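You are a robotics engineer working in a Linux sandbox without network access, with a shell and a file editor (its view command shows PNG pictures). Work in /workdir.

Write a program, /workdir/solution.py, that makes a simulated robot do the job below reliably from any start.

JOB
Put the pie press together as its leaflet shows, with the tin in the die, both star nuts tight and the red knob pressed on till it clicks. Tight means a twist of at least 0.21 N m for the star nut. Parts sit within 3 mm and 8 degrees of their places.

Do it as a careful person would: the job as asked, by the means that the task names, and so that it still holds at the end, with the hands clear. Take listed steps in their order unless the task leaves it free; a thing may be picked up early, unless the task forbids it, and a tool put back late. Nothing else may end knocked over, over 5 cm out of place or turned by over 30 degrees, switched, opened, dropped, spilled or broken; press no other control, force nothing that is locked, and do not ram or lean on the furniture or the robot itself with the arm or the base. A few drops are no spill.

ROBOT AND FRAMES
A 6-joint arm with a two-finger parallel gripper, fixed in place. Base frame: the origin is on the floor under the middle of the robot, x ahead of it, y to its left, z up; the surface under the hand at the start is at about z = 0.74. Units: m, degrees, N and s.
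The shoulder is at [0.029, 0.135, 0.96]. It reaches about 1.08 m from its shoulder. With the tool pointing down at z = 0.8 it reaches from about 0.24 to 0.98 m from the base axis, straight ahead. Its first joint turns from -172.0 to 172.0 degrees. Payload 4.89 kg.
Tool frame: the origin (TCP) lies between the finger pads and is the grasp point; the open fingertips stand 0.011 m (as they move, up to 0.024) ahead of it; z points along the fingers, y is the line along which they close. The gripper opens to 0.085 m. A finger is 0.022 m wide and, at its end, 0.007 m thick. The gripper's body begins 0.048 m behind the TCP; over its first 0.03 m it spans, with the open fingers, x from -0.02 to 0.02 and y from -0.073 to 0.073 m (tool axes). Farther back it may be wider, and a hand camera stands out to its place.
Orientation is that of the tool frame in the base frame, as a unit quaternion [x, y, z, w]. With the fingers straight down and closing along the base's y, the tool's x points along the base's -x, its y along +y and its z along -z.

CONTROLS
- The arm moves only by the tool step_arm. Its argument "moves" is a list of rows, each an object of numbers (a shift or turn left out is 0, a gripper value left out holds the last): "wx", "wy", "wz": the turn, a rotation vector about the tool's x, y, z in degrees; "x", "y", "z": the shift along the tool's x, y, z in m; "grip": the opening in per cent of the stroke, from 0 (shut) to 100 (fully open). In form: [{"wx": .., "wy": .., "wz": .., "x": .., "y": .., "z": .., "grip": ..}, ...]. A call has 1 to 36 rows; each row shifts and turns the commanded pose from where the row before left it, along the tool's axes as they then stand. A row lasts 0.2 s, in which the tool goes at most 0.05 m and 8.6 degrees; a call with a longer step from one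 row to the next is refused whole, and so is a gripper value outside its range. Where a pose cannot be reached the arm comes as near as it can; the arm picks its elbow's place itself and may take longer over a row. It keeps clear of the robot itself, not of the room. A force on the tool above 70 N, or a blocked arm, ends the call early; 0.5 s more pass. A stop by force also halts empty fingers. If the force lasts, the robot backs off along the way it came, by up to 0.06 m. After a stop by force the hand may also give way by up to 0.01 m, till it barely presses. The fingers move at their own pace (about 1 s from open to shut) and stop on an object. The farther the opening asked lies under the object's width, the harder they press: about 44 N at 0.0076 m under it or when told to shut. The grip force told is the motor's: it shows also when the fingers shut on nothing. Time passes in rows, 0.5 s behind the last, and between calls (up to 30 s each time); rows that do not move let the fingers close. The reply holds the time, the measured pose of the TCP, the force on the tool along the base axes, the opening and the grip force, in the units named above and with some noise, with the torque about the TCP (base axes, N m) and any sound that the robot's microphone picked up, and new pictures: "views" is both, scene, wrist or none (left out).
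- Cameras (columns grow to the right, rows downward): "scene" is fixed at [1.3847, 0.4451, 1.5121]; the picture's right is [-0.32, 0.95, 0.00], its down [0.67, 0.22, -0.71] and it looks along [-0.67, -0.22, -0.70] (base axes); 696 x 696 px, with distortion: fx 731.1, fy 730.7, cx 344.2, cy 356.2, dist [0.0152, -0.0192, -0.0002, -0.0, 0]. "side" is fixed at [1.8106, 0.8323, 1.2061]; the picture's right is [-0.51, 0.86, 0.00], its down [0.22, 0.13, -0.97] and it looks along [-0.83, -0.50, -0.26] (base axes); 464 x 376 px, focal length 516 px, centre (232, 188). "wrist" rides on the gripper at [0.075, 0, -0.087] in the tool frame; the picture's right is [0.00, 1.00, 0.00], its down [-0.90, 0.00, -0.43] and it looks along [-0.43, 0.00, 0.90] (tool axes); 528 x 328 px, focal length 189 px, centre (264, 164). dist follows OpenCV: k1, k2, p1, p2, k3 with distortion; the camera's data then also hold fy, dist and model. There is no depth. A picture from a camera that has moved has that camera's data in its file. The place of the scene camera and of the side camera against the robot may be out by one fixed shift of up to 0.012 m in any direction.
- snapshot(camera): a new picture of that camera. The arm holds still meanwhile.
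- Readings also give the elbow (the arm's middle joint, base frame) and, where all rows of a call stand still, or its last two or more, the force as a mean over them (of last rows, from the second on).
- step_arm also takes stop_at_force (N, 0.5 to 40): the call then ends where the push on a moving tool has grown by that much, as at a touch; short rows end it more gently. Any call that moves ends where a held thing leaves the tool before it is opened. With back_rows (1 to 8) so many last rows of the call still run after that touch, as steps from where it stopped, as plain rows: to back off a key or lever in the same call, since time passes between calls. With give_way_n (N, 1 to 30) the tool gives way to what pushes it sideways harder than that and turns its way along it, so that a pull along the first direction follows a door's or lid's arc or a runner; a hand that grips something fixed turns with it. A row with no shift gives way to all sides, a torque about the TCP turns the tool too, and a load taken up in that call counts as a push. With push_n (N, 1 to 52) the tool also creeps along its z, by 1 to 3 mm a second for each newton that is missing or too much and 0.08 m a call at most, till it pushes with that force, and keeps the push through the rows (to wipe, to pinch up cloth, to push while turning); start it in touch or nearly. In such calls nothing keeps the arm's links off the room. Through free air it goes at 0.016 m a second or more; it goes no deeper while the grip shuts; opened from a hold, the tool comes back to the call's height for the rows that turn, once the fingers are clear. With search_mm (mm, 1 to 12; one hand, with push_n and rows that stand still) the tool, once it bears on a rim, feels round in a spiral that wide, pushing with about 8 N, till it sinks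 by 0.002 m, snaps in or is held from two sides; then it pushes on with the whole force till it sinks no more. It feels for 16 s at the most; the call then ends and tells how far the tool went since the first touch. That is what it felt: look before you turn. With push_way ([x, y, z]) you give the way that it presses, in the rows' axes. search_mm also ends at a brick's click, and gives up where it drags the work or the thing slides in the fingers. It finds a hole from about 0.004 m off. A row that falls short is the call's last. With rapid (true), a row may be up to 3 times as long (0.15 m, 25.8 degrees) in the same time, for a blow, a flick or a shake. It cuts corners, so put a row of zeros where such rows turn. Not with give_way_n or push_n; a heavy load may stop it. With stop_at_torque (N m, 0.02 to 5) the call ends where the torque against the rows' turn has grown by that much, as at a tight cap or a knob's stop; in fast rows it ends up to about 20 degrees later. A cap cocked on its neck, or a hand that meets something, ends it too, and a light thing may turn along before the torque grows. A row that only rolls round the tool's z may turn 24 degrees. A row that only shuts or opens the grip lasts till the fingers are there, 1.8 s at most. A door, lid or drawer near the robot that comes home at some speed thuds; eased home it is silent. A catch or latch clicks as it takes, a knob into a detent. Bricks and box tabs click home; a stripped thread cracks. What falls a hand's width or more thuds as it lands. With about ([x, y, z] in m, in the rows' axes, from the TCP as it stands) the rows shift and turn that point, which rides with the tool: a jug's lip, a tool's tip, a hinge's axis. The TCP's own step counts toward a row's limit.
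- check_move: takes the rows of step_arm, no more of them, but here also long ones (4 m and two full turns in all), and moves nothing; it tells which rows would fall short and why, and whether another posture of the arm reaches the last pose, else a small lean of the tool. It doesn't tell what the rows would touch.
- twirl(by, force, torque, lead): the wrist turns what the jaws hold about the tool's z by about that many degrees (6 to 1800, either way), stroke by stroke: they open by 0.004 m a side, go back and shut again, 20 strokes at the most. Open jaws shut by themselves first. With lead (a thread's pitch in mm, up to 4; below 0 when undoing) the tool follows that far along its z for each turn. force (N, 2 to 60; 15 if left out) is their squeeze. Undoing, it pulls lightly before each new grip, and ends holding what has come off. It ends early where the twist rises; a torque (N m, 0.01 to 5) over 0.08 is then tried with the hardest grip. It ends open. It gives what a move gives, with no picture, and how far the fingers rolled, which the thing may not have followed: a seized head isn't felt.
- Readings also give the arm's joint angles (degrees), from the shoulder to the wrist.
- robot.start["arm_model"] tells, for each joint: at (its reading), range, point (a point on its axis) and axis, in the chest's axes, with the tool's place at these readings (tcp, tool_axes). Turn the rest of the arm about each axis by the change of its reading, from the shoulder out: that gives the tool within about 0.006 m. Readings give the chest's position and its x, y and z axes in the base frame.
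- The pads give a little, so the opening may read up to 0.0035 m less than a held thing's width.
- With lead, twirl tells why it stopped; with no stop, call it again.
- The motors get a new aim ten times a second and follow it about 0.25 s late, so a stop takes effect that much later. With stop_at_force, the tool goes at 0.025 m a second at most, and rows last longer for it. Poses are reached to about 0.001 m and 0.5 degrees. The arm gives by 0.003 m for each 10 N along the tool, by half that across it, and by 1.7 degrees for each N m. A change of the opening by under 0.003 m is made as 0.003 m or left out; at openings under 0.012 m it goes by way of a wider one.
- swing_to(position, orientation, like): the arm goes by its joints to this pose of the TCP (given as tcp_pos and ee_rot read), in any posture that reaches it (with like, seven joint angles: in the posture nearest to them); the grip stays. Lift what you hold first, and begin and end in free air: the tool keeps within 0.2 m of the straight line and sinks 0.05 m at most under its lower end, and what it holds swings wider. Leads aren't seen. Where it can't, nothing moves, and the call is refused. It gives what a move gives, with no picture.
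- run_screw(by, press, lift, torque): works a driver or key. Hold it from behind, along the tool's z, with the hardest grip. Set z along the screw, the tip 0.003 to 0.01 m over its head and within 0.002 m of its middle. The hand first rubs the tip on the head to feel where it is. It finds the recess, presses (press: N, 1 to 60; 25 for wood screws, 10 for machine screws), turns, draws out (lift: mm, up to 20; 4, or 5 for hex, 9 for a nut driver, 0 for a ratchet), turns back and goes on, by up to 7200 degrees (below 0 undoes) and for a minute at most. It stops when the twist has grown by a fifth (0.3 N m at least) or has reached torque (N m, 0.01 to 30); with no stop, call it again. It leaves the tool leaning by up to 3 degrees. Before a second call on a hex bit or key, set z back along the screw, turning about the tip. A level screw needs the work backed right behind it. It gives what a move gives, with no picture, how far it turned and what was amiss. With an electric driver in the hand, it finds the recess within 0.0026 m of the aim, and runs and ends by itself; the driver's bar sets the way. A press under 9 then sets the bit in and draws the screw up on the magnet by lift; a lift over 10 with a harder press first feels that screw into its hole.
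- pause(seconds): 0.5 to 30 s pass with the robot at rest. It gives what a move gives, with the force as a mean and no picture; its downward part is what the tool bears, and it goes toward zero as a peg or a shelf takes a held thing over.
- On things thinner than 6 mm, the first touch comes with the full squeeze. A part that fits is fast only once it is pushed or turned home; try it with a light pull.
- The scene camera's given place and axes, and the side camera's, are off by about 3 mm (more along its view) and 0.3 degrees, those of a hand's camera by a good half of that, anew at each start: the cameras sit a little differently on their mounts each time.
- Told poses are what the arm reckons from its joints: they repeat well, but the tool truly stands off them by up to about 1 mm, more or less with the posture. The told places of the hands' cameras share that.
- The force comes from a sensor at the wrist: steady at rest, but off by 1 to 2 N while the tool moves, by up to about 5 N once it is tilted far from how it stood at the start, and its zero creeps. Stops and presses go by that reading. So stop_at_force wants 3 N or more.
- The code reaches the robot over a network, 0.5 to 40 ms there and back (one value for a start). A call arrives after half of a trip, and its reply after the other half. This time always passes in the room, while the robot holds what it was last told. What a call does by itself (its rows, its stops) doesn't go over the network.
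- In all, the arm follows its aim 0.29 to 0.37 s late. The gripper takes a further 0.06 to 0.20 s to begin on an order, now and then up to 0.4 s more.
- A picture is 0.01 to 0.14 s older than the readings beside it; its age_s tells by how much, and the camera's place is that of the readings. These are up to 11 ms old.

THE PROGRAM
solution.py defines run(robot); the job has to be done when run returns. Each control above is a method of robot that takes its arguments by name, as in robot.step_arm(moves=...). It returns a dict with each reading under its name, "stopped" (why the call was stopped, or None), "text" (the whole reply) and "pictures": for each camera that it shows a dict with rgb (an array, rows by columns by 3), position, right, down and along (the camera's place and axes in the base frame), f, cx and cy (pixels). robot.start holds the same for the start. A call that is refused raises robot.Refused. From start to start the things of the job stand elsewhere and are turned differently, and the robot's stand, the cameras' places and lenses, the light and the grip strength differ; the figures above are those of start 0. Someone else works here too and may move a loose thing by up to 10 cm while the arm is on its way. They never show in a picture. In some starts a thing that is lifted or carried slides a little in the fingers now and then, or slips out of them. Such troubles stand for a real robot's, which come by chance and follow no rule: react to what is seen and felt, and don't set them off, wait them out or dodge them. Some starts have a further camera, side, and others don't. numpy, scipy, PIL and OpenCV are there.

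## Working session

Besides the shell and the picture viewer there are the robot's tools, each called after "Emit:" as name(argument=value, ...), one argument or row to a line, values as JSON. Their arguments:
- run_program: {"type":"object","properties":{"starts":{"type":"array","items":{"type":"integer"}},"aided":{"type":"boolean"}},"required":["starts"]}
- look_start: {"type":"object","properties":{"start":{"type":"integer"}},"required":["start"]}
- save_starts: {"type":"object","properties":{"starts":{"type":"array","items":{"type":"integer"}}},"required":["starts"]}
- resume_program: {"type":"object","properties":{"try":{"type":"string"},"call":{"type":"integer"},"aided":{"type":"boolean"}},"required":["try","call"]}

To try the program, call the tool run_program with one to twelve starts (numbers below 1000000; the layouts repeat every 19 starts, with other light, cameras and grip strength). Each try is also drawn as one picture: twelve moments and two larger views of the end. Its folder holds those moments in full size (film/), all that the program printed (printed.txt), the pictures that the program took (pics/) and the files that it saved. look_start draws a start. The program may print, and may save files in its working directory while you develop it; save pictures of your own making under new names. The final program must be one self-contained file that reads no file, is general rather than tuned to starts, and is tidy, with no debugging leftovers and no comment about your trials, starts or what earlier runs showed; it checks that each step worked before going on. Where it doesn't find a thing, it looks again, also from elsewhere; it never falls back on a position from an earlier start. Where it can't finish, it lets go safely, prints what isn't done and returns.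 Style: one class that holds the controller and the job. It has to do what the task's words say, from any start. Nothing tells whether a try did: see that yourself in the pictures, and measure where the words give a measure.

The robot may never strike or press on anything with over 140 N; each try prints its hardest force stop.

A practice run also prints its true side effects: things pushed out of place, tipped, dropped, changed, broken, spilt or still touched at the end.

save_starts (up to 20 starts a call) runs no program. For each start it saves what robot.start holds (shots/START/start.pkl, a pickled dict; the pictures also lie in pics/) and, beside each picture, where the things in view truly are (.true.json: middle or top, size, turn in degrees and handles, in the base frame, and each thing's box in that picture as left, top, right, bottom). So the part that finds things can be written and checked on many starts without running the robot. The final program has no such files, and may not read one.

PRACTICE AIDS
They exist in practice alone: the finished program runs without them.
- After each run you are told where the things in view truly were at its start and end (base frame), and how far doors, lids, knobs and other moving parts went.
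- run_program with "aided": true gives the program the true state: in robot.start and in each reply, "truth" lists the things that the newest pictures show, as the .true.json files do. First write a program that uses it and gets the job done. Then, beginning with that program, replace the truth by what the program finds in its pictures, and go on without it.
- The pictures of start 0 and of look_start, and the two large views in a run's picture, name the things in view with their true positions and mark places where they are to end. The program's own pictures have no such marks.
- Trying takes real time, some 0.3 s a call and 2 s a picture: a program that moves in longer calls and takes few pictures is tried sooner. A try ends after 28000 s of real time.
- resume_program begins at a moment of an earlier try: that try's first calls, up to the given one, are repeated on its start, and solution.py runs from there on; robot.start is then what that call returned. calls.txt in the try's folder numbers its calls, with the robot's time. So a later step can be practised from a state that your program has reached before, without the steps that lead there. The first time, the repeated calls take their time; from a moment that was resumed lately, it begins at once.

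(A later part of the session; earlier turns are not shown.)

View /workdir/v/leaf.png

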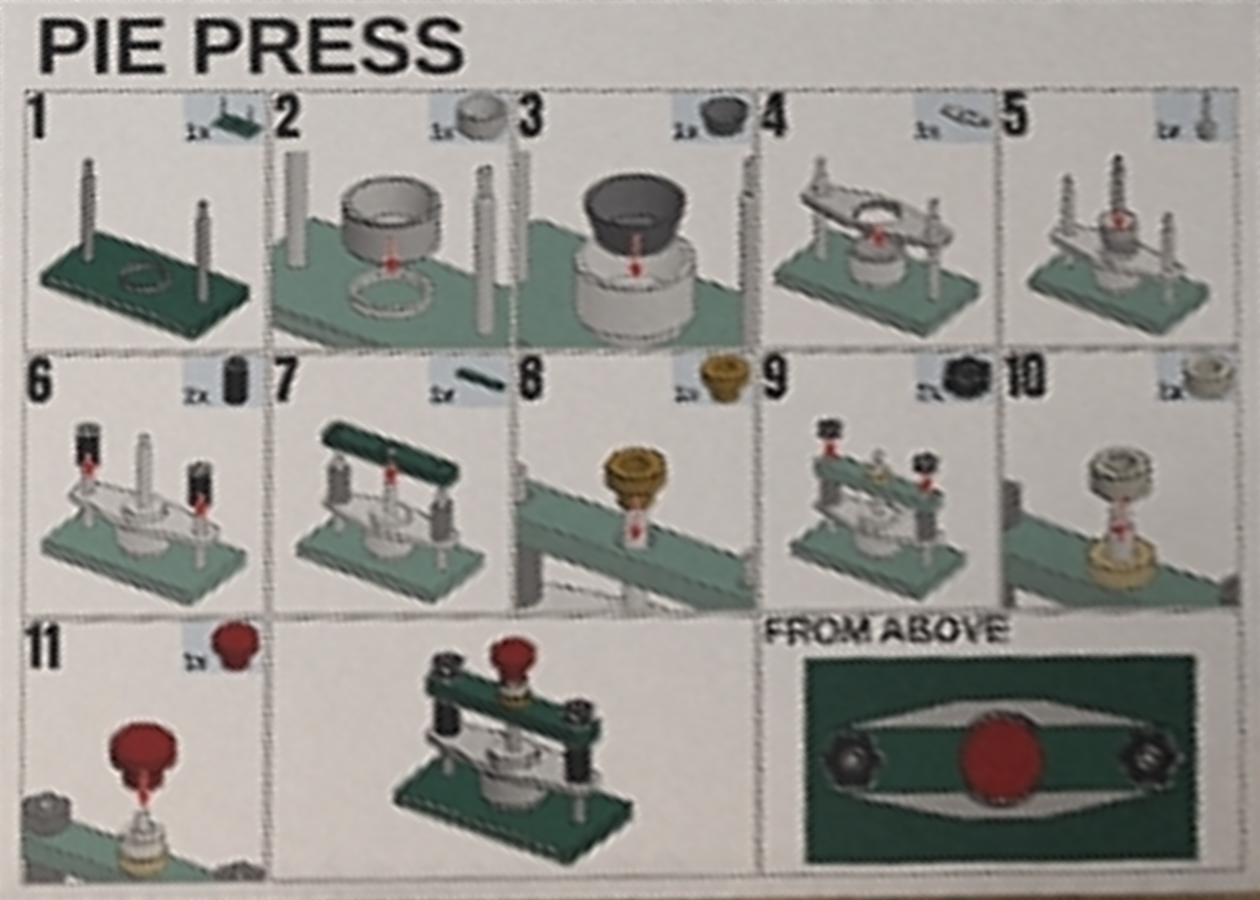

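Emit:
look_start(
  start=12,
)

```text
clock: 0.0
tcp_pos: [0.5997, -0.0035, 1.0296]
ee_rot: [0.0, 1.0, 0.0, 0.0]
ft_force: [0.0, 0.0, 0.0]
moment: [0.0, 0.0, 0.0]
grip_width: 0.0852
grip_force: 0.1
joint angles: [-14.7, 6.3, 0.0, 100.1, 106.4, 90.0, -14.7]
elbow: [0.107, -0.0051, 1.3818]
chest position: [0.0001, 0.0, 0.96]
chest axes: [[1.0, 0.0, 0.0], [0.0, 1.0, 0.0], [0.0, 0.0, 1.0]]
pictures: runs/002_start12/pics/000_scene.png, runs/002_start12/pics/000_wrist.png, runs/002_start12/pics/000_side.png
```

```bash
cd /workdir
cat > solution.py <<'E'
import numpy as np, pickle, time
from scipy.spatial.transform import Rotation as Ro
def down(yaw, lean=0):
    R=np.array([[-1,0,0],[0,1,0],[0,0,-1.]])
    return Ro.from_euler('z',yaw,degrees=True).as_matrix()@Ro.from_euler('y',-lean,degrees=True).as_matrix()@R
class C:
    def __init__(s,robot):
        s.r=robot; s.last=robot.start; s.log=[]
    def pose(s): return np.array(s.last['tcp_pos']),Ro.from_quat(s.last['ee_rot']).as_matrix()
    def go(s,p,R,grip=None,**kw):
        p0,R0=s.pose(); rv=Ro.from_matrix(R0.T@R).as_rotvec(degrees=True)
        n=max(1,int(np.ceil(max(np.linalg.norm(p-p0)/0.04,np.linalg.norm(rv)/8))))
        rows=[];Rk=R0
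        for k in range(n):
            d=Rk.T@(p-p0)/n
            row=dict(x=d[0],y=d[1],z=d[2],wx=rv[0]/n,wy=rv[1]/n,wz=rv[2]/n)
            if grip is not None: row['grip']=grip
            rows.append({a:float(b) for a,b in row.items()}); Rk=Rk@Ro.from_rotvec(rv/n,degrees=True).as_matrix()
        s.last=s.r.step_arm(moves=rows,**kw)
        p1,R1=s.pose()
        print('go err',np.round((p1-p)*1000,1),np.round(Ro.from_matrix(R1.T@R).as_rotvec(degrees=True),2),s.last['stopped'],s.last['clock'],s.last['ft_force'])
    def snap(s,tag):
        s.last=s.r.pause(seconds=0.5)
        r=s.r.snapshot(camera='wrist')
        s.log.append(dict(tag=tag,pic=r['pictures']['wrist'],p=s.last['tcp_pos'],q=s.last['ee_rot'],truth=r.get('truth'),j=s.last['joint angles']))
        return r
def run(robot):
    c=C(robot)
    T=robot.start['truth']
    print(T)
    if isinstance(T,dict): T=T['things']
    r=c.snap('start'); print(r.keys()); print(r['text']); print(c.last['text'])
    for t in T:
        if 'size' not in t or t['name'] in('pie press leaflet','plate rest'): continue
        x,y,z=t['centre']; top=t['foot_top_z'][1]
        if np.hypot(x-.06,y)>0.88: continue
        p0,R0=c.pose()
        c.go(np.array([p0[0],p0[1],0.97]),R0)
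        c.go(np.array([x,y,0.97]),down(0))
        c.go(np.array([x+0.03,y,top+0.03]),down(0)); c.snap(t['name']+' a')
        if top<0.8:
            c.go(np.array([x,y,top+0.015]),down(0)); c.snap(t['name']+' b')
    p0,R0=c.pose()
    c.go(np.array([p0[0],p0[1],0.97]),R0)
    pickle.dump(c.log,open('log.pkl','wb'))
E
```

```text
(no output)
```

Emit:
run_program(
  starts=[1],
  aided=true,
)

```text
start 1: the program ran to its end; ended at 109 s after 101 calls; force stops 0; side effects: none; picture: runs/003_start1/film.png
truly, at the start (base frame, m): pie press base middle [0.669, 0.185, 0.81], turned -177.0 degrees; bottom die middle [0.645, 0.053, 0.758], turned 78.0 degrees; party pie tin middle [0.848, 0.04, 0.751], turned 79.0 degrees; crimping plate middle [0.802, 0.312, 0.756], turned -170.0 degrees; top punch middle [0.457, 0.044, 0.802], turned -55.0 degrees; crosshead middle [0.581, 0.341, 0.748], turned 179.0 degrees; guide bush middle [0.712, 0.393, 0.751], turned 150.0 degrees; stop collar middle [0.561, 0.092, 0.746], turned 132.0 degrees; spacer sleeve middle [0.806, 0.107, 0.761], turned -48.0 degrees; spacer sleeve middle [0.871, 0.135, 0.761], turned -65.0 degrees; star nut middle [0.437, 0.376, 0.748], turned -127.0 degrees; star nut middle [0.512, 0.23, 0.748], turned 70.0 degrees; palm knob middle [0.634, 0.283, 0.757], turned 105.0 degrees; plate rest middle [0.802, 0.312, 0.746], turned -170.0 degrees; pie press leaflet middle [0.713, -0.124, 0.873], turned 178.0 degrees
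truly, at the end (base frame, m): pie press base middle [0.669, 0.185, 0.81], turned -177.0 degrees; bottom die middle [0.645, 0.053, 0.758], turned 78.0 degrees; party pie tin middle [0.848, 0.04, 0.751], turned 79.0 degrees; crimping plate middle [0.802, 0.312, 0.756], turned -170.0 degrees; top punch middle [0.457, 0.044, 0.802], turned -55.0 degrees; crosshead middle [0.581, 0.341, 0.748], turned 179.0 degrees; guide bush middle [0.712, 0.393, 0.751], turned 150.0 degrees; stop collar middle [0.561, 0.092, 0.746], turned 132.0 degrees; spacer sleeve middle [0.806, 0.107, 0.761], turned -48.0 degrees; spacer sleeve middle [0.871, 0.135, 0.761], turned -65.0 degrees; star nut middle [0.437, 0.376, 0.748], turned -127.0 degrees; star nut middle [0.512, 0.23, 0.748], turned 70.0 degrees; palm knob middle [0.634, 0.283, 0.757], turned 105.0 degrees; plate rest middle [0.802, 0.312, 0.746], turned -170.0 degrees; pie press leaflet middle [0.713, -0.124, 0.873], turned 178.0 degrees; white pastry box lid flap middle [1.012, 0.235, 0.741], turned to 0.0 degrees (shut 90.0, open 0.0)
truly, parts that move: white pastry box lid flap turns from 90 (shut) to 0 (open) degrees: 0 at the start, 0 to 0 on the way, 0 at the end; white pastry box left lid wing turns from 90 (shut) to 0 (open) degrees: 0 at the start, 0 to 0 on the way, 0 at the end; white pastry box right lid wing turns from 90 (shut) to 0 (open) degrees: 0 at the start, 0 to 0 on the way, 0 at the end
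ne 29.5 [0.3, 0.1, 0.1]
go err [-0.9 -0.2  0.5] [-0.    0.11  0.11] None 32.4 [0.3, 0.2, -0.1]
go err [-0.2 -0.2 -1.9] [ 0.11 -0.11  0.  ] None 35.5 [-0.2, 0.4, -0.1]
go err [ 0.2 -0.3  0.7] [0.11 0.23 0.  ] None 36.8 [0.1, 0.4, 0.6]
go err [0.2 0.  0.3] [-0.23  0.    0.  ] None 39.0 [0.1, 0.5, -0.1]
go err [0.4 0.8 0.2] [-0.23 -0.23 -0.11] None 41.3 [0.5, -0.4, 0.1]
go err [ 1.   1.  -0.1] [ 0.   -0.11 -0.11] None 43.0 [-0.2, 0.0, 0.1]
go err [-0.2 -0.5  0.1] [ 0.11  0.46 -0.11] None 45.0 [0.4, 0.2, 0.0]
go err [-0.1 -0.3  0.3] [0.   0.11 0.  ] None 47.8 [0.0, 0.4, -0.2]
go err [-0.1  0.7 -0.9] [-0.11 -0.11  0.34] None 49.3 [0.3, -0.1, 0.5]
go err [-0.3  0.4  0.4] [ 0.46  0.   -0.11] None 51.0 [-0.1, -0.1, 0.2]
go err [ 0.3  0.  -0.8] [-0.11 -0.34 -0.11] None 53.9 [0.2, 0.0, 0.0]
go err [-0.3  0.1  0.4] [0. 0. 0.] None 56.7 [-0.3, 0.7, -0.2]
go err [ 0.7 -0.1  0.6] [0.   0.11 0.  ] None 60.2 [0.6, 0.4, -0.2]
go err [ 0.3 -1.   0.2] [0. 0. 0.] None 61.9 [0.1, 0.2, 0.7]
go err [-0.1 -0.2 -0.4] [ 0.11  0.23 -0.11] None 63.9 [0.2, 0.1, 0.1]
go err [0.7 0.4 0.2] [0.   0.11 0.  ] None 66.9 [-0.7, -0.2, -0.3]
go err [-0.3  0.8 -1.3] [-0.23 -0.34  0.  ] None 69.0 [0.7, 0.0, 0.3]
go err [0.6 0.2 0.7] [0.   0.11 0.  ] None 70.5 [0.8, 0.1, 0.1]
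go err [ 0.5 -0.1  0.2] [0.   0.23 0.  ] None 72.5 [0.2, 0.1, -0.1]
go err [ 0.3 -0.1 -0.2] [0.   0.11 0.  ] None 75.3 [0.2, -0.3, -0.5]
go err [-0.2  0.7 -0.1] [-0.11  0.    0.  ] None 76.4 [-0.4, 0.3, -0.1]
go err [-0.5  0.2 -0.7] [ 0.   -0.23  0.  ] None 77.9 [0.0, 0.5, -0.2]
go err [0.1 0.2 0. ] [0. 0. 0.] None 79.9 [0.1, 0.6, 0.3]
go err [-0.1 -0.9  0.2] [0. 0. 0.] None 82.7 [0.1, 0.2, -0.4]
go err [-1.1 -1.   0.4] [-0.11  0.    0.  ] None 86.0 [0.1, 0.0, 0.3]
go err [ 0.5  0.8 -0.2] [ 0.34 -0.11  0.  ] None 87.7 [0.5, -0.1, 0.3]
go err [0.  0.8 0.3] [-0.11  0.23 -0.11] None 89.7 [0.3, 0.3, 0.3]
go err [ 0.  -1.2  0.1] [ 0.11 -0.   -0.  ] None 92.5 [-0.5, 0.5, -0.6]
go err [0.3 0.1 0. ] [ 0.11  0.   -0.11] None 94.2 [-0.3, 0.2, 0.1]
go err [-0.2  0.1  0.1] [-0.11  0.    0.46] None 96.0 [-0.2, 0.1, 0.3]
go err [0.9 0.2 0.2] [-0.11  0.11  0.  ] None 98.0 [0.6, 0.0, 0.1]
go err [-0.7 -0.5  0. ] [-0.    0.11 -0.  ] None 100.8 [0.5, -0.7, -0.1]
go err [ 0.5 -0.2 -0.1] [ 0.11 -0.34  0.  ] None 102.3 [0.2, 0.1, 0.3]
go err [ 1.  -0.4  0.4] [0.23 0.   0.  ] None 104.0 [-0.1, 0.1, 0.6]
go err [ 0.  -0.2 -0.4] [-0.34  0.23  0.  ] None 106.0 [0.2, 0.3, -0.1]
go err [-0.2  0.1  0.1] [-0.    0.11 -0.  ] None 108.8 [-0.8, -0.3, -0.1]
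```

```bash
cd /workdir; ls runs/003_start1 runs/003_start1/pics | head -30; head -c 6000 runs/003_start1/printed.txt | cut -c1-400 | head -50; head -20 runs/003_start1/calls.txt | cut -c1-200
python3 -c "
import pickle,cv2,numpy as np
L=pickle.load(open('runs/003_start1/log.pkl','rb'))
print([l['tag'] for l in L])
ims=[]
for l in L:
    im=l['pic']['rgb'][:,:,::-1].copy(); cv2.putText(im,l['tag'],(5,15),0,.5,(0,255,255),1); ims.append(im)
ims+= [ims[0]*0]*(24-len(ims))
for k in range(2): cv2.imwrite(f'v/a{k}.png',np.vstack([np.hstack(ims[k*12+j*3:k*12+j*3+3]) for j in range(4)]))
"
```

```text
runs/003_start1:
calls.txt
film
film.png
log.pkl
pics
printed.txt
solution.py

runs/003_start1/pics:
000_scene.json
000_scene.png
000_side.json
000_side.png
000_wrist.json
000_wrist.png
002_wrist.json
002_wrist.png
008_wrist.json
008_wrist.png
014_wrist.json
014_wrist.png
017_wrist.json
017_wrist.png
023_wrist.json
023_wrist.png
026_wrist.json
026_wrist.png
032_wrist.json
032_wrist.png
[{'name': 'pie press base', 'centre': [0.669, 0.185, 0.81], 'size': [0.19, 0.1, 0.14], 'yaw': -177.0, 'tilt': 0, 'foot_top_z': [0.74, 0.88]}, {'name': 'bottom die', 'centre': [0.645, 0.053, 0.758], 'size': [0.06, 0.06, 0.036], 'yaw': 78.0, 'tilt': 0, 'foot_top_z': [0.74, 0.776]}, {'name': 'party pie tin', 'centre': [0.848, 0.04, 0.751], 'size': [0.051, 0.051, 0.021], 'yaw': 79.0, 'tilt': 0, 'foot_
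dict_keys(['stopped', 'text', 'taken', 'truth', 'pictures'])
taken
clock: 1.1
tcp_pos: [0.5276, 0.1887, 1.0178]
ee_rot: [0.0, 1.0, 0.0, 0.0]
ft_force: [0.0, -0.1, 0.0]
mean force: [-0.02, 0.01, -0.02]
moment: [0.03, -0.01, 0.0]
grip_width: 0.0852
grip_force: 0.0
joint angles: [6.6, 2.0, 0.0, 106.6, 108.6, 90.0, 6.6]
elbow: [0.0738, 0.009, 1.3851]
chest position: [-0.0002, -0.0001, 0.9599]
chest axes: [[1.0, 0.0, 0.0], [0.0, 1.0, 0.0], [0.0, 0.0, 1.0]]
go err [ 0.2  0.1 -0.3] [0. 0. 0.] None 2.2 [0.0, 0.3, 0.4]
go err [ 0.1 -0.2  0.2] [-0.11 -0.23  0.  ] None 3.7 [-0.5, 0.2, 0.3]
go err [-0.2  0.1  0.3] [0.   0.23 0.  ] None 4.8 [0.0, 0.5, -0.2]
go err [-0.2  0.1 -0.1] [0. 0. 0.] None 7.0 [-0.2, -0.1, 0.0]
go err [ 0.6  0.  -0.1] [ 0.23 -0.11  0.  ] None 8.6 [0.0, 0.2, 0.4]
go err [-0.1 -1.2  0.3] [ 0.   -0.23  0.  ] None 10.3 [0.2, 0.8, 0.1]
go err [-0.3  0.5  0.2] [ 0.11 -0.11  0.  ] None 12.3 [0.7, 0.0, 0.4]
go err [-0.9 -0.1 -0.3] [0. 0. 0.] None 15.1 [0.1, 1.0, -0.4]
go err [0.  0.4 0.5] [-0.23  0.11  0.  ] None 17.0 [0.0, 0.3, -0.4]
go err [0.5 0.3 0.3] [0.   0.11 0.  ] None 18.9 [-0.4, -0.6, 0.8]
go err [-0.3  0.   0.1] [-0.23  0.23  0.  ] None 20.9 [-0.2, 0.0, 0.6]
go err [0.5 0.1 0. ] [-0.    0.11 -0.  ] None 23.7 [-0.7, 0.5, -0.3]
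go err [ 0.2  0.1 -0.1] [-0.11  0.11  0.  ] None 25.8 [0.7, -0.7, -0.4]
go err [-1.2 -0.5 -0.3] [ 0.   -0.23 -0.11] None 27.5 [0.5, 0.6, 0.4]
go err [0.8 0.4 0.3] [ 0.    0.   -0.11] None 29.5 [0.3, 0.1, 0.1]
go err [-0.9 -0.2  0.5] [-0.    0.11  0.11] None 32.4 [0.3, 0.2, -0.1]
go err [-0.2 -0.2 -1.9] [ 0.11 -0.11  0.  ] None 35.5 [-0.2, 0.4, -0.1]
go err [ 0.2 -0.3  0.7] [0.11 0.23 0.  ] None 36.8 [0.1, 0.4, 0.6]
go err [0.2 0.  0.3] [-0.23  0.    0.  ] None 39.0 [0.1, 0.5, -0.1]
go err [0.4 0.8 0.2] [-0.23 -0.23 -0.11] None 41.3 [0.5, -0.4, 0.1]
go err [ 1.   1.  -0.1] [ 0.   -0.11 -0.11] None 43.0 [-0.2, 0.0, 0.1]
go err [-0.2 -0.5  0.1] [ 0.11  0.46 -0.11] None 45.0 [0.4, 0.2, 0.0]
go err [-0.1 -0.3  0.3] [0.   0.11 0.  ] None 47.8 [0.0, 0.4, -0.2]
go err [-0.1  0.7 -0.9] [-0.11 -0.11  0.34] None 49.3 [0.3, -0.1, 0.5]
go err [-0.3  0.4  0.4] [ 0.46  0.   -0.11] None 51.0 [-0.1, -0.1, 0.2]
go err [ 0.3  0.  -0.8] [-0.11 -0.34 -0.11] None 53.9 [0.2, 0.0, 0.0]
go err [-0.3  0.1  0.4] [0. 0. 0.] None 56.7 [-0.3, 0.7, -0.2]
go err [ 0.7 -0.1  0.6] [0.   0.11 0.  ] None 60.2 [0.6, 0.4, -0.2]
go err [ 0.3 -1.   0.2] [0. 0. 0.] None 61.9 [0.1, 0.2, 0.7]
go err [-0.1 -0.2 -0.4] [ 0.11  0.23 -0.11] None 63.9 [0.2, 0.1, 0.1]
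go err [0.7 0.4 0.2] [0.   0.11 0.  ] None 66.9 [-0.7, -0.2, -0.3]
go err [-0.3  0.8 -1.3] [-0.23 -0.34  0.  ] None 69.0 [0.7, 0.0, 0.3]
go err [0.6 0.2 0.7] [0.   0.11 0.  ] None 70.5 [0.8, 0.1, 0.1]
go err [ 0.5 -0.1  0.2] [0.   0.23 0.  ] None 72.5 [0.2, 0.1, -0.1]
go err [ 0.3 -0.1 -0.2] [0.   0.11 0.  ] None 75.3 [0.2, -0.3, -0.5]
1 1.1 s pause
2 1.1 s snapshot
3 2.2 s step_arm
4 3.7 s step_arm
5 4.8 s step_arm
6 5.9 s pause
7 5.9 s snapshot
8 7.0 s step_arm
9 8.6 s step_arm
10 10.3 s step_arm
11 11.3 s pause
12 11.3 s snapshot
13 12.3 s step_arm
14 13.3 s pause
15 13.3 s snapshot
16 15.1 s step_arm
17 17.0 s step_arm
18 18.9 s step_arm
19 19.9 s pause
20 19.9 s snapshot
['start', 'pie press base a', 'bottom die a', 'bottom die b', 'party pie tin a', 'party pie tin b', 'crimping plate a', 'crimping plate b', 'top punch a', 'crosshead a', 'crosshead b', 'guide bush a', 'guide bush b', 'stop collar a', 'stop collar b', 'spacer sleeve a', 'spacer sleeve b', 'spacer sleeve a', 'spacer sleeve b', 'star nut a', 'star nut b', 'star nut a', 'star nut b', 'palm knob a', 'palm knob b']
```

View /workdir/v/a0.png

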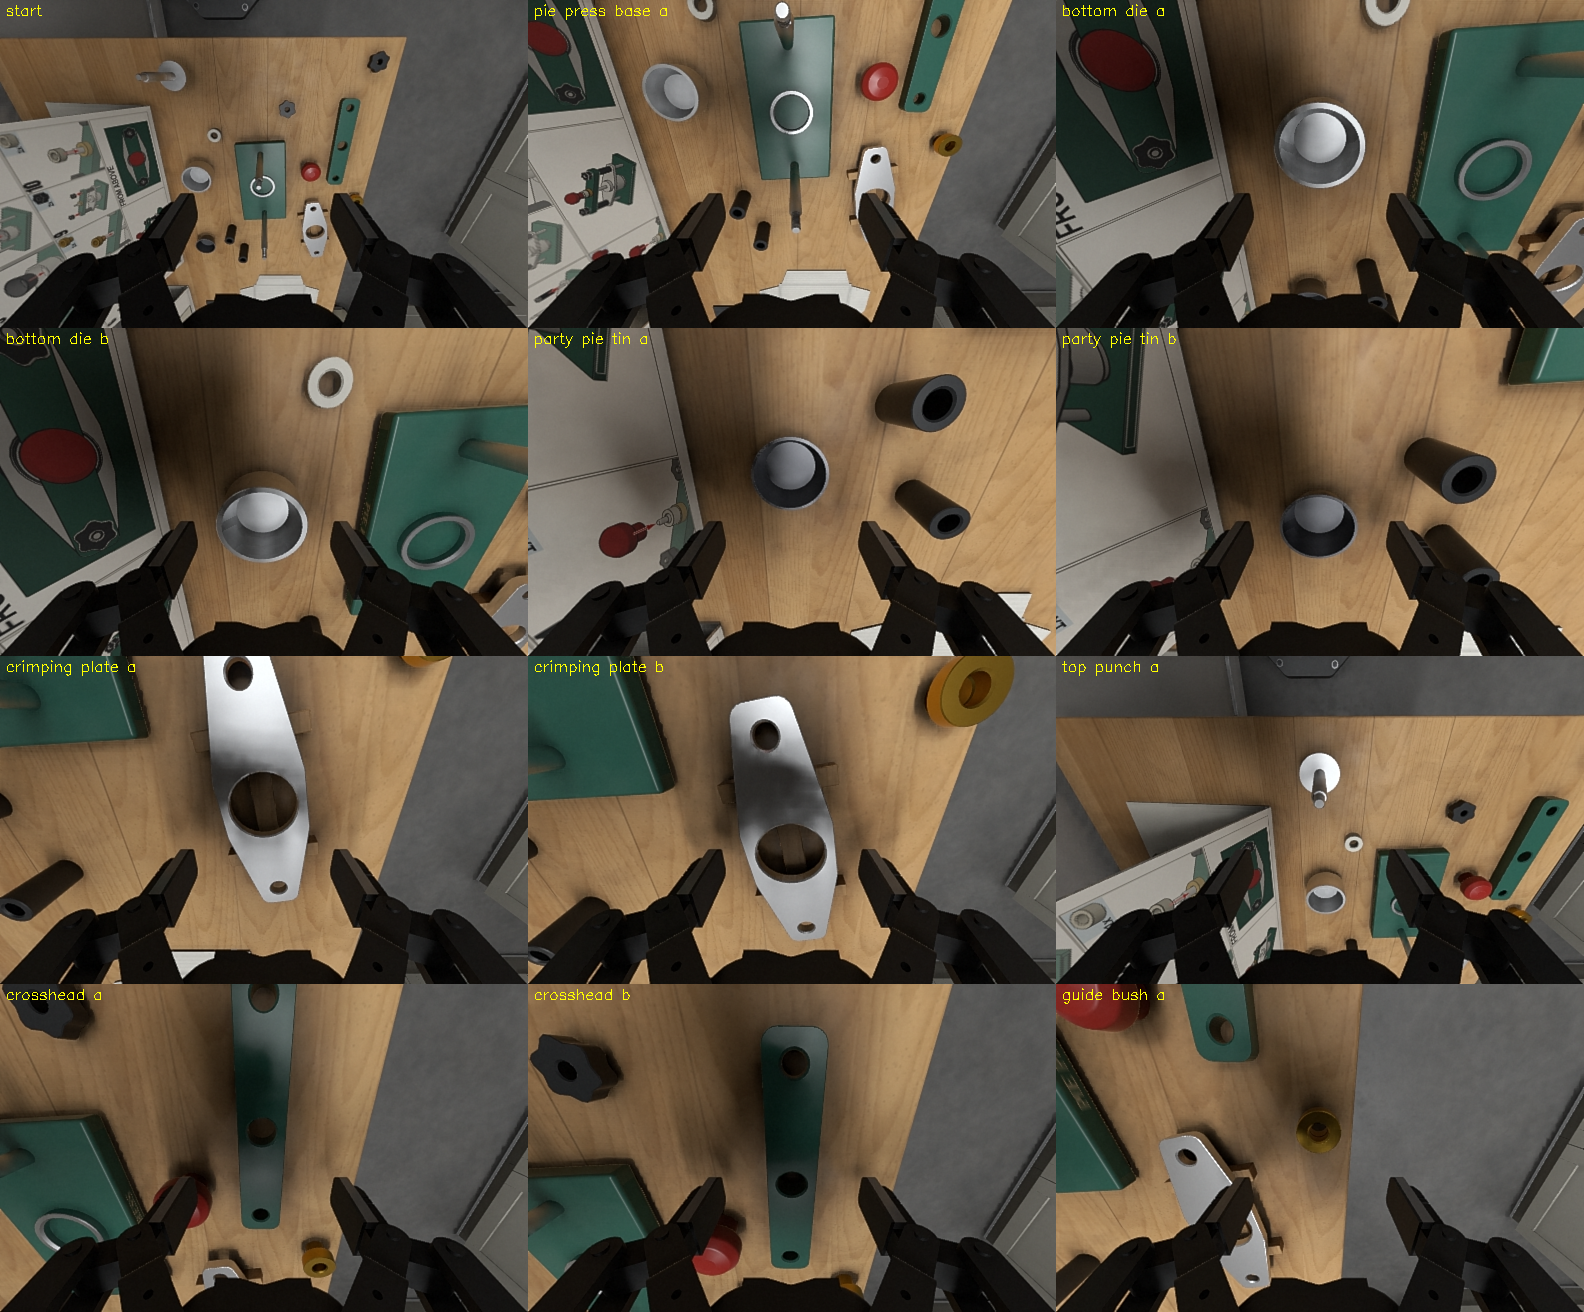

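```bash
cd /workdir; cat > tools.py <<'E'
import numpy as np, cv2, pickle
def proj(pic,P):
    d=np.asarray(P,float)-pic['position']
    z=d@pic['along']; x=d@pic['right']/z; y=d@pic['down']/z
    if 'dist' in pic and pic['dist'] is not None:
        k1,k2,p1,p2,k3=pic['dist']; r2=x*x+y*y; s=1+k1*r2+k2*r2*r2+k3*r2**3
        x,y=x*s+2*p1*x*y+p2*(r2+2*x*x),y*s+p1*(r2+2*y*y)+2*p2*x*y
    return np.stack([pic['cx']+pic['f']*x,pic['cy']+pic.get('fy',pic['f'])*y],-1)
def crop(pic,P,half,scale=4,gamma=1.0):
    u=proj(pic,P); im=pic['rgb'][:,:,::-1]
    M=np.array([[scale,0,-(u[0]-half)*scale],[0,scale,-(u[1]-half)*scale]])
    o=cv2.warpAffine(im,M,(int(2*half*scale),)*2,flags=cv2.INTER_CUBIC)
    return (255*(o/255.)**gamma).astype(np.uint8)
def grid(ims,n):
    h=max(i.shape[0] for i in ims);w=max(i.shape[1] for i in ims)
    ims=[cv2.copyMakeBorder(i,0,h-i.shape[0],0,w-i.shape[1],0) for i in ims]
    while len(ims)%n: ims.append(ims[0]*0)
    return np.vstack([np.hstack(ims[k:k+n]) for k in range(0,len(ims),n)])
E
python3 -c "
from tools import *
L=pickle.load(open('runs/003_start1/log.pkl','rb'))
ims=[]
for l in L[11:]:
    n=l['tag'][:-2]
    t=min([t for t in l['truth'] if t['name']==n],key=lambda t:np.hypot(t['centre'][0]-l['p'][0],t['centre'][1]-l['p'][1]))
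    ims.append(crop(l['pic'],t['centre'],40,4,0.6))
cv2.imwrite('v/a.png',grid(ims,5))
print(L[1]['truth'][0], L[1]['pic'].keys())
"
```

```text
{'name': 'pie press base', 'centre': [0.669, 0.185, 0.81], 'size': [0.19, 0.1, 0.14], 'yaw': -177.0, 'tilt': 0, 'foot_top_z': [0.74, 0.88]} dict_keys(['position', 'right', 'down', 'along', 'f', 'cx', 'cy', 'age_s', 'rgb'])
```

View /workdir/v/a.png

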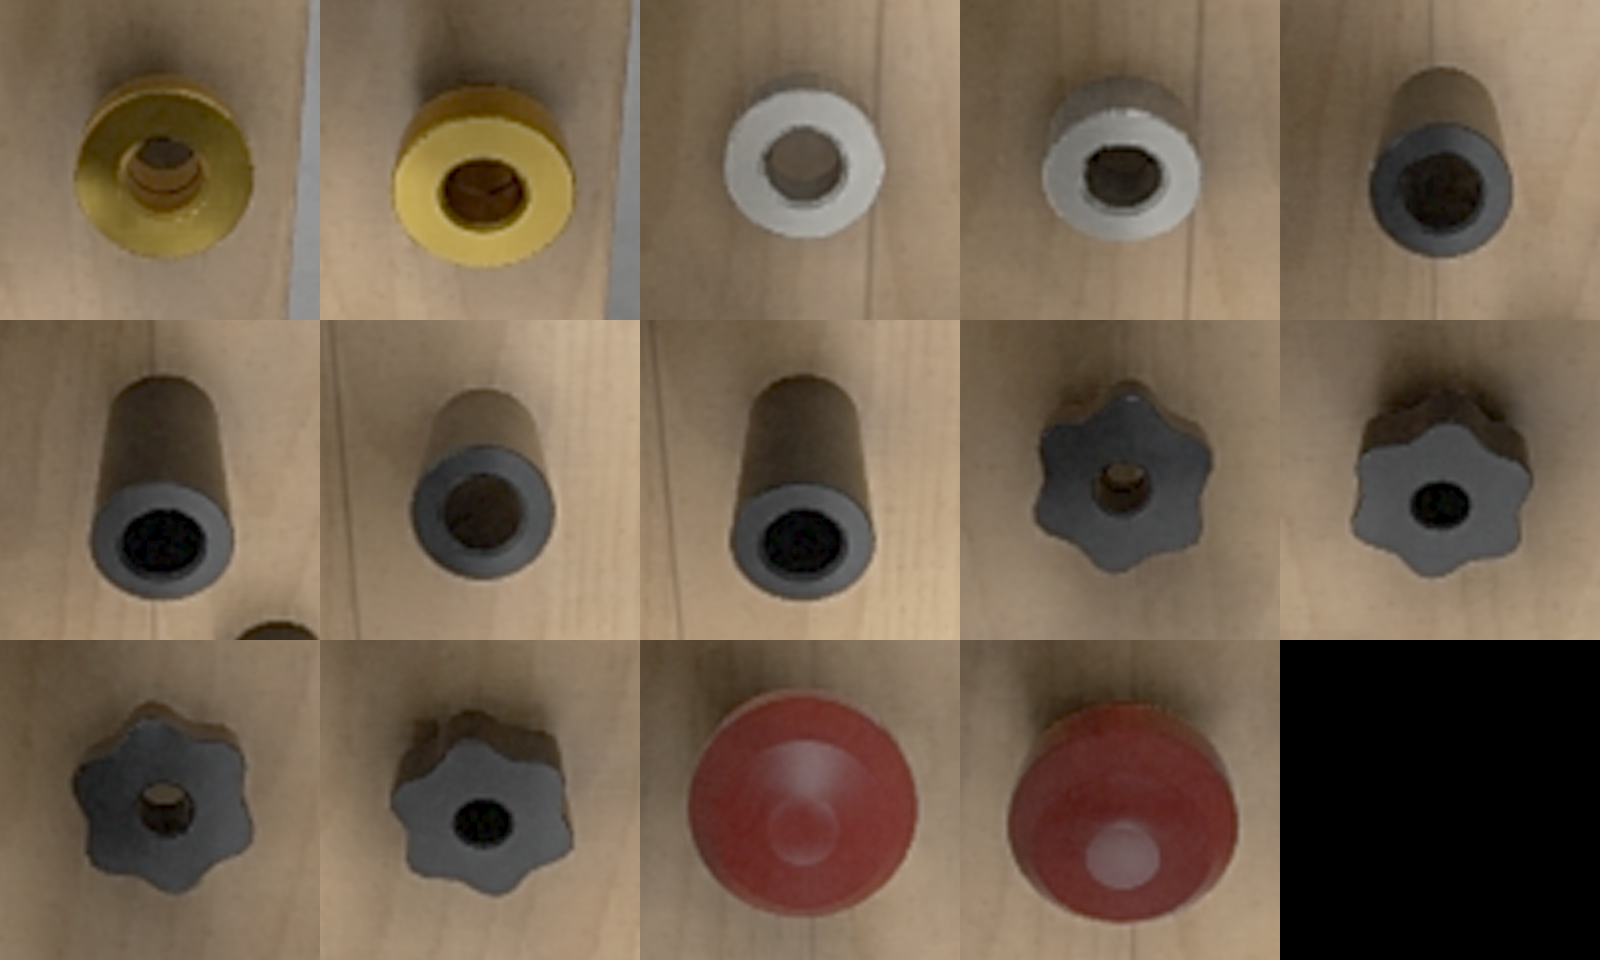

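```bash
cd /workdir; cat > lib0.py <<'E'
import numpy as np, pickle, time
from scipy.spatial.transform import Rotation as Ro
def down(yaw, lean=0):
    R=np.array([[-1,0,0],[0,1,0],[0,0,-1.]])
    return Ro.from_euler('z',yaw,degrees=True).as_matrix()@Ro.from_euler('y',-lean,degrees=True).as_matrix()@R
class C:
    def __init__(s,robot):
        s.r=robot; s.last=robot.start; s.log=[]; s.p,s.R=s.pose()
    def pose(s): return np.array(s.last['tcp_pos']),Ro.from_quat(s.last['ee_rot']).as_matrix()
    def go(s,p,R=None,grip=None,step=0.04,**kw):
        p=np.array(p,float); R=s.R if R is None else R
        p0,R0=s.p,s.R; rv=Ro.from_matrix(R0.T@R).as_rotvec(degrees=True)
        n=max(1,int(np.ceil(max(np.linalg.norm(p-p0)/step,np.linalg.norm(rv)/8))))
        rows=[];Rk=R0
        for k in range(n):
            d=Rk.T@(p-p0)/n
            row=dict(x=d[0],y=d[1],z=d[2],wx=rv[0]/n,wy=rv[1]/n,wz=rv[2]/n)
            if grip is not None: row['grip']=grip
            rows.append({a:float(b) for a,b in row.items()}); Rk=Rk@Ro.from_rotvec(rv/n,degrees=True).as_matrix()
        s.last=s.r.step_arm(moves=rows,**kw)
        p1,R1=s.pose(); s.p,s.R=p,R
        print('go',np.round(p,4),'err',np.round((p1-p)*1000,1),np.round(Ro.from_matrix(R1.T@R).as_rotvec(degrees=True),2),s.last['stopped'],s.last['clock'],s.last['ft_force'],s.last['grip_width'])
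        if s.last['stopped']: s.p,s.R=p1,R1
    def grip(s,w):
        s.last=s.r.step_arm(moves=[dict(grip=float(np.clip(w/0.085*100,0,100)))])
        print('grip',w,s.last['grip_width'],s.last['grip_force'],s.last['ft_force'],s.last['clock'])
    def snap(s,tag,cam='wrist'):
        s.last=s.r.pause(seconds=0.5)
        r=s.r.snapshot(camera=cam)
        s.log.append(dict(tag=tag,pic=r['pictures'][cam],p=s.last['tcp_pos'],q=s.last['ee_rot'],truth=r.get('truth'),j=s.last['joint angles'],w=s.last['grip_width'],cmd=(s.p,s.R)))
        print('snap',tag,s.last['mean force'])
        return r
E
cat lib0.py > solution.py; cat >> solution.py <<'E'
def run(robot):
    c=C(robot)
    T=robot.start['truth']
    cam=robot.start['pictures']['scene']; print(cam['position'],cam['along'])
    c.snap('start')
    show=cam['position']+0.30*cam['along']
    done=set()
    for t in T:
        if 'size' not in t or t['name'] in('pie press leaflet','plate rest','pie press base') or t['name'] in done: continue
        done.add(t['name'])
        x,y,z=t['centre']; top=t['foot_top_z'][1]
        yaw=0
        if t['name'] in('crosshead','crimping plate'): yaw=(t['yaw']+90)%180-90
        w=t['size'][1] if t['name']!='top punch' else 0.012
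        zg=top-0.004+0.020 if t['name']!='top punch' else 0.83
        c.go([x,y,0.97],down(yaw),grip=min(100,(w+0.02)/0.085*100))
        zg=max(0.763,top+0.010) if t['name']!='top punch' else 0.85
        c.go([x,y,zg],stop_at_force=10); c.snap(t['name']+' pre')
        c.grip(w-0.005); c.snap(t['name']+' held')
        c.go([x,y,0.97]); c.snap(t['name']+' up')
        a=cam['along']; h=np.array([a[0],a[1],0]); h/=np.linalg.norm(h)
        zt=cam['down']; xt=a; R=np.stack([xt,np.cross(zt,xt),zt],1)
        R=Ro.from_matrix(R).as_matrix()
        Rs=R@Ro.from_euler('z',0,degrees=True).as_matrix()
        print(robot.check_move(moves=[dict(x=0.0)])['text'] if len(done)==1 else '')
        c.go(show-0.02*zt,Rs); c.snap(t['name']+' show','scene')
        c.go(show-0.02*zt,Rs@Ro.from_euler('y',-30,degrees=True).as_matrix()); c.snap(t['name']+' show2','scene')
        c.go([x,y,0.97],down(yaw))
        c.go([x,y,zg+0.01]); c.go([x,y,zg+0.0005],stop_at_force=8); c.grip(w+0.02); c.go([x,y,0.97])
    pickle.dump(c.log,open('log.pkl','wb'))
E
python3 -c "
import pickle
for i in (4,12,16): 
  s=pickle.load(open(f'shots/{i}/start.pkl','rb'));c=s['pictures']['scene'];print(c['position'],c['along'],c['down'],c['position']+.3*c['along'],c['f'])"
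```

```text
[-0.0808  0.4411  1.336 ] [ 0.7866 -0.2439 -0.5672] [-0.5418  0.168  -0.8236] [0.15518 0.36793 1.16584] 610.4
[0.8752 0.5723 1.3731] [-0.3213 -0.7381 -0.5932] [ 0.2368  0.5439 -0.805 ] [0.77881 0.35087 1.19514] 704.1
[0.1288 0.5264 1.5457] [ 0.5613 -0.3837 -0.7333] [-0.6054  0.4138 -0.6799] [0.29719 0.41129 1.32571] 559.8
```

Emit:
run_program(
  starts=[12],
  aided=true,
)

```text
start 12: the program ran to its end; ended at 337 s after 213 calls; force stops 0; side effects: none; picture: runs/004_start12/film.png
truly, at the start (base frame, m): pie press base middle [0.64, -0.173, 0.81], turned -135.0 degrees; bottom die middle [0.73, -0.002, 0.758], turned -70.0 degrees; party pie tin middle [0.883, -0.092, 0.751], turned 63.0 degrees; crimping plate middle [0.651, 0.069, 0.756], turned -124.0 degrees; top punch middle [0.652, -0.327, 0.802], turned -71.0 degrees; crosshead middle [0.435, -0.135, 0.748], turned -147.0 degrees; guide bush middle [0.533, -0.288, 0.751], turned -80.0 degrees; stop collar middle [0.692, -0.254, 0.746], turned 104.0 degrees; spacer sleeve middle [0.782, -0.202, 0.761], turned -137.0 degrees; spacer sleeve middle [0.837, -0.13, 0.761], turned 47.0 degrees; star nut middle [0.47, -0.256, 0.748], turned -17.0 degrees; star nut middle [0.52, -0.154, 0.748], turned 1.0 degrees; palm knob middle [0.776, -0.092, 0.757], turned 14.0 degrees; plate rest middle [0.651, 0.069, 0.746], turned -124.0 degrees; white pastry box lid flap middle [0.832, 0.104, 0.741], turned to 0.0 degrees (shut 90.0, open 0.0); white pastry box right lid wing middle [0.831, 0.24, 0.741], turned to 0.0 degrees (shut 90.0, open 0.0)
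truly, at the end (base frame, m): pie press base middle [0.64, -0.173, 0.81], turned -135.0 degrees; bottom die middle [0.729, -0.002, 0.758], turned -70.0 degrees; party pie tin middle [0.883, -0.092, 0.751], turned 59.0 degrees; crimping plate middle [0.651, 0.07, 0.756], turned -124.0 degrees; top punch middle [0.677, -0.327, 0.762], turned -90.0 degrees; crosshead middle [0.432, -0.136, 0.748], turned -147.0 degrees; guide bush middle [0.532, -0.289, 0.751], turned -73.0 degrees; stop collar middle [0.692, -0.256, 0.746], turned 106.0 degrees; spacer sleeve middle [0.775, -0.205, 0.761], turned -144.0 degrees; spacer sleeve middle [0.837, -0.13, 0.761], turned 47.0 degrees; star nut middle [0.468, -0.257, 0.748], turned -15.0 degrees; star nut middle [0.52, -0.154, 0.748], turned 1.0 degrees; palm knob middle [0.776, -0.093, 0.757], turned 12.0 degrees; plate rest middle [0.651, 0.069, 0.746], turned -124.0 degrees; white pastry box lid flap middle [0.832, 0.104, 0.741], turned to 0.0 degrees (shut 90.0, open 0.0); white pastry box left lid wing middle [0.968, 0.102, 0.741], turned to 0.0 degrees (shut 90.0, open 0.0)
truly, parts that move: white pastry box lid flap turns from 90 (shut) to 0 (open) degrees: 0 at the start, 0 to 0 on the way, 0 at the end; white pastry box right lid wing turns from 90 (shut) to 0 (open) degrees: 0 at the start, 0 to 0 on the way, 0 at the end; white pastry box lid turns from 90 (shut) to 0 (open) degrees: 0 at the start, 0 to 0 on the way, 0 at the end; white pastry box left lid wing turns from 90 (shut) to 0 (open) degrees: 0 at the start, 0 to 0 on the way, 0 at the end
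ne 269.7 [1.2, 1.1, -0.2] 0.0525
go [ 0.47  -0.256  0.766] err [-0.6 -0.8  1.5] [-0.34 -0.11 -0.34] None 278.5 [-0.1, 1.2, -0.4] 0.0525
snap star nut pre [0.15, 1.11, -0.33]
grip 0.027 0.0312 17.2 [0.2, 1.0, -0.3] 281.5
snap star nut held [0.18, 1.18, -0.32]
go [ 0.47  -0.256  0.97 ] err [-0.7 -0.3  1.9] [-0.34 -0.11 -0.34] None 284.4 [1.0, 0.2, -0.5] 0.0312
snap star nut up [1.03, 0.23, -0.82]

go [0.7741 0.34   1.2112] err [ 3.4 -1.4 -1.7] [-0.36 -0.17 -0.48] None 289.9 [2.3, 1.7, -1.1] 0.0309
snap star nut show [2.19, 2.08, -1.3]
go [0.7741 0.34   1.2112] err [ 3.1 -2.  -1.6] [-0.08 -0.06  0.08] None 292.4 [3.7, 4.0, -0.8] 0.0309
snap star nut show2 [3.8, 4.04, -0.83]
go [ 0.47  -0.256  0.97 ] err [-1.2 -0.7  1.5] [-0.23 -0.11 -0.23] None 297.7 [0.4, 1.1, -0.8] 0.0309
go [ 0.47  -0.256  0.776] err [-0.7 -1.4  1.6] [-0.34 -0.11 -0.11] None 299.4 [0.2, 1.3, -0.1] 0.0309
go [ 0.47   -0.256   0.7665] err [-1.  -1.3  2.6] [-0.23 -0.11 -0.11] stopped in row 1: the force on the tool changed by as much as was asked; the commanded pose now lies on the row's line, as far along as the tool got 300.7 [0.0, 0.5, 0.6] 0.0309
grip 0.052000000000000005 0.0525 0.0 [0.4, 0.4, 0.1] 302.0
go [ 0.47  -0.256  0.97 ] err [-0.3  0.6  0. ] [-0.11  0.   -0.  ] None 303.8 [1.4, 1.1, -0.9] 0.0525
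go [ 0.776 -0.092  0.97 ] err [ 1.2 -0.4  0.3] [ 0.   -0.23 -0.11] None 306.5 [0.2, 1.0, -0.2] 0.0603
go [ 0.776 -0.092  0.785] err [ 0.6 -0.9 -0.3] [ 0.11 -0.23 -0.11] None 314.6 [0.2, 1.7, 0.6] 0.0603
snap palm knob pre [0.18, 1.71, 0.63]
grip 0.035 0.0396 16.7 [0.1, 1.6, 0.5] 317.7
snap palm knob held [0.16, 1.7, 0.67]
go [ 0.776 -0.092  0.97 ] err [ 0.6 -0.9 -0.1] [ 0.11 -0.23 -0.11] None 320.4 [0.2, 0.7, -0.9] 0.0396
snap palm knob up [0.13, 0.77, -0.89]

go [0.7741 0.34   1.2112] err [ 3.2 -0.7  0.1] [-0.02 -0.12 -0.26] None 324.8 [2.5, 2.3, -0.9] 0.0396
snap palm knob show [2.46, 2.56, -1.01]
go [0.7741 0.34   1.2112] err [ 3.2 -1.2 -0.1] [-0.05  0.02 -0.05] None 327.5 [3.6, 3.6, -0.8] 0.0396
snap palm knob show2 [3.49, 3.71, -0.76]
go [ 0.776 -0.092  0.97 ] err [ 1.1 -1.7  0.8] [-0.11 -0.11 -0.23] None 331.8 [0.4, 0.5, -0.9] 0.0396
go [ 0.776 -0.092  0.795] err [ 0.6 -1.3  0.3] [ 0.    0.   -0.11] None 333.5 [0.4, 0.6, -1.0] 0.0396
go [ 0.776  -0.092   0.7855] err [ 0.6 -1.5  0.4] [ 0.    0.   -0.11] None 334.5 [-0.3, 0.8, -1.1] 0.0396
grip 0.06 0.0603 0.0 [-0.2, 0.6, -0.6] 335.8
go [ 0.776 -0.092  0.97 ] err [ 0.6 -1.2  0.6] [-0.11  0.   -0.11] None 337.4 [0.1, 1.3, -1.0] 0.0603
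```

```bash
cd /workdir; grep -v "^go" runs/004_start12/printed.txt | cut -c1-150 | grep -v show | head -70; grep stopped runs/004_start12/printed.txt | cut -c1-100
python3 -c "
from tools import *
L=pickle.load(open('runs/004_start12/log.pkl','rb'))
from scipy.spatial.transform import Rotation as Ro
ims=[]
for l in L:
    if 'show' in l['tag']:
        R=Ro.from_quat(l['q']).as_matrix()
        big=any(k in l['tag'] for k in('plate','cross','punch'))
        im=crop(l['pic'],l['p']+R[:,2]*(0.05 if 'punch' in l['tag'] else 0.025),*((160,1) if big else (80,2)),0.7)
        ims.append(im)
cv2.imwrite('v/a.png',grid(ims,5))
"
```

```text
[0.8752 0.5723 1.3731] [-0.3213 -0.7381 -0.5932]
snap start [-0.02, -0.21, 0.04]
snap bottom die pre [0.06, -0.23, -0.04]
grip 0.055 0.06 18.2 [0.3, -0.7, 0.2] 12.9
snap bottom die held [0.17, -0.55, 0.31]
snap bottom die up [0.03, 0.4, -1.21]
every row is in reach
grip 0.08 0.0804 0.0 [0.5, 0.6, 0.1] 30.1
snap party pie tin pre [0.54, 0.94, -0.39]
grip 0.046 0.0501 21.5 [0.3, 0.8, -0.4] 45.4
snap party pie tin held [0.49, 0.95, -0.33]
snap party pie tin up [-0.05, 0.59, -0.27]

grip 0.071 0.0717 0.0 [0.3, 0.1, 0.0] 63.5
snap crimping plate pre [0.66, 0.56, 0.43]
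grip 0.053000000000000005 0.0579 21.5 [0.5, 0.9, 0.4] 79.2
snap crimping plate held [0.63, 0.77, 0.75]
snap crimping plate up [0.67, -0.17, -2.28]

grip 0.078 0.0783 0.1 [0.4, 0.2, 0.0] 95.9
snap top punch pre [0.29, 0.05, -0.18]
grip 0.007 0.012 19.4 [0.3, 0.0, -0.2] 108.9
snap top punch held [0.33, -0.02, -0.16]
snap top punch up [-0.26, 0.47, -2.05]

grip 0.032 0.0324 0.1 [0.1, 0.2, 0.5] 129.9
snap crosshead pre [0.64, 0.0, 0.24]
grip 0.027 0.0321 21.4 [0.2, 0.5, 0.3] 145.4
snap crosshead held [0.46, 0.38, 0.69]
snap crosshead up [-0.06, 0.76, -2.54]

grip 0.052000000000000005 0.0525 0.0 [0.0, 1.2, -0.3] 164.9
snap guide bush pre [0.34, 0.38, -0.45]
grip 0.024 0.0291 21.1 [0.5, 0.3, -0.2] 179.3
snap guide bush held [0.24, 0.37, -0.32]
snap guide bush up [-0.64, 0.84, -2.0]

grip 0.049 0.0489 0.1 [0.3, 0.6, 0.4] 199.5
snap stop collar pre [0.65, 0.16, 0.05]
grip 0.02 0.0249 19.3 [0.6, 1.1, 2.4] 214.3
snap stop collar held [0.66, 1.06, 2.44]
snap stop collar up [-0.38, 0.56, -0.75]

grip 0.045 0.0453 0.0 [0.0, 0.2, -0.1] 233.9
snap spacer sleeve pre [-0.17, 0.56, -0.51]
grip 0.018 0.0231 19.1 [-0.2, 0.5, -0.4] 247.1
snap spacer sleeve held [-0.19, 0.51, -0.4]
snap spacer sleeve up [0.1, 1.19, -0.69]

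grip 0.043 0.0432 0.2 [0.1, 0.5, 0.3] 265.8
snap star nut pre [0.15, 1.11, -0.33]
grip 0.027 0.0312 17.2 [0.2, 1.0, -0.3] 281.5
snap star nut held [0.18, 1.18, -0.32]
snap star nut up [1.03, 0.23, -0.82]

grip 0.052000000000000005 0.0525 0.0 [0.4, 0.4, 0.1] 302.0
snap palm knob pre [0.18, 1.71, 0.63]
grip 0.035 0.0396 16.7 [0.1, 1.6, 0.5] 317.7
snap palm knob held [0.16, 1.7, 0.67]
snap palm knob up [0.13, 0.77, -0.89]

grip 0.06 0.0603 0.0 [-0.2, 0.6, -0.6] 335.8
go [ 0.435  -0.135   0.7665] err [-1.3  0.2  4.5] [-0.11 -0.03  0.1 ] stopped in row 1: the force on
go [ 0.47   -0.256   0.7665] err [-1.  -1.3  2.6] [-0.23 -0.11 -0.11] stopped in row 1: the force on
```

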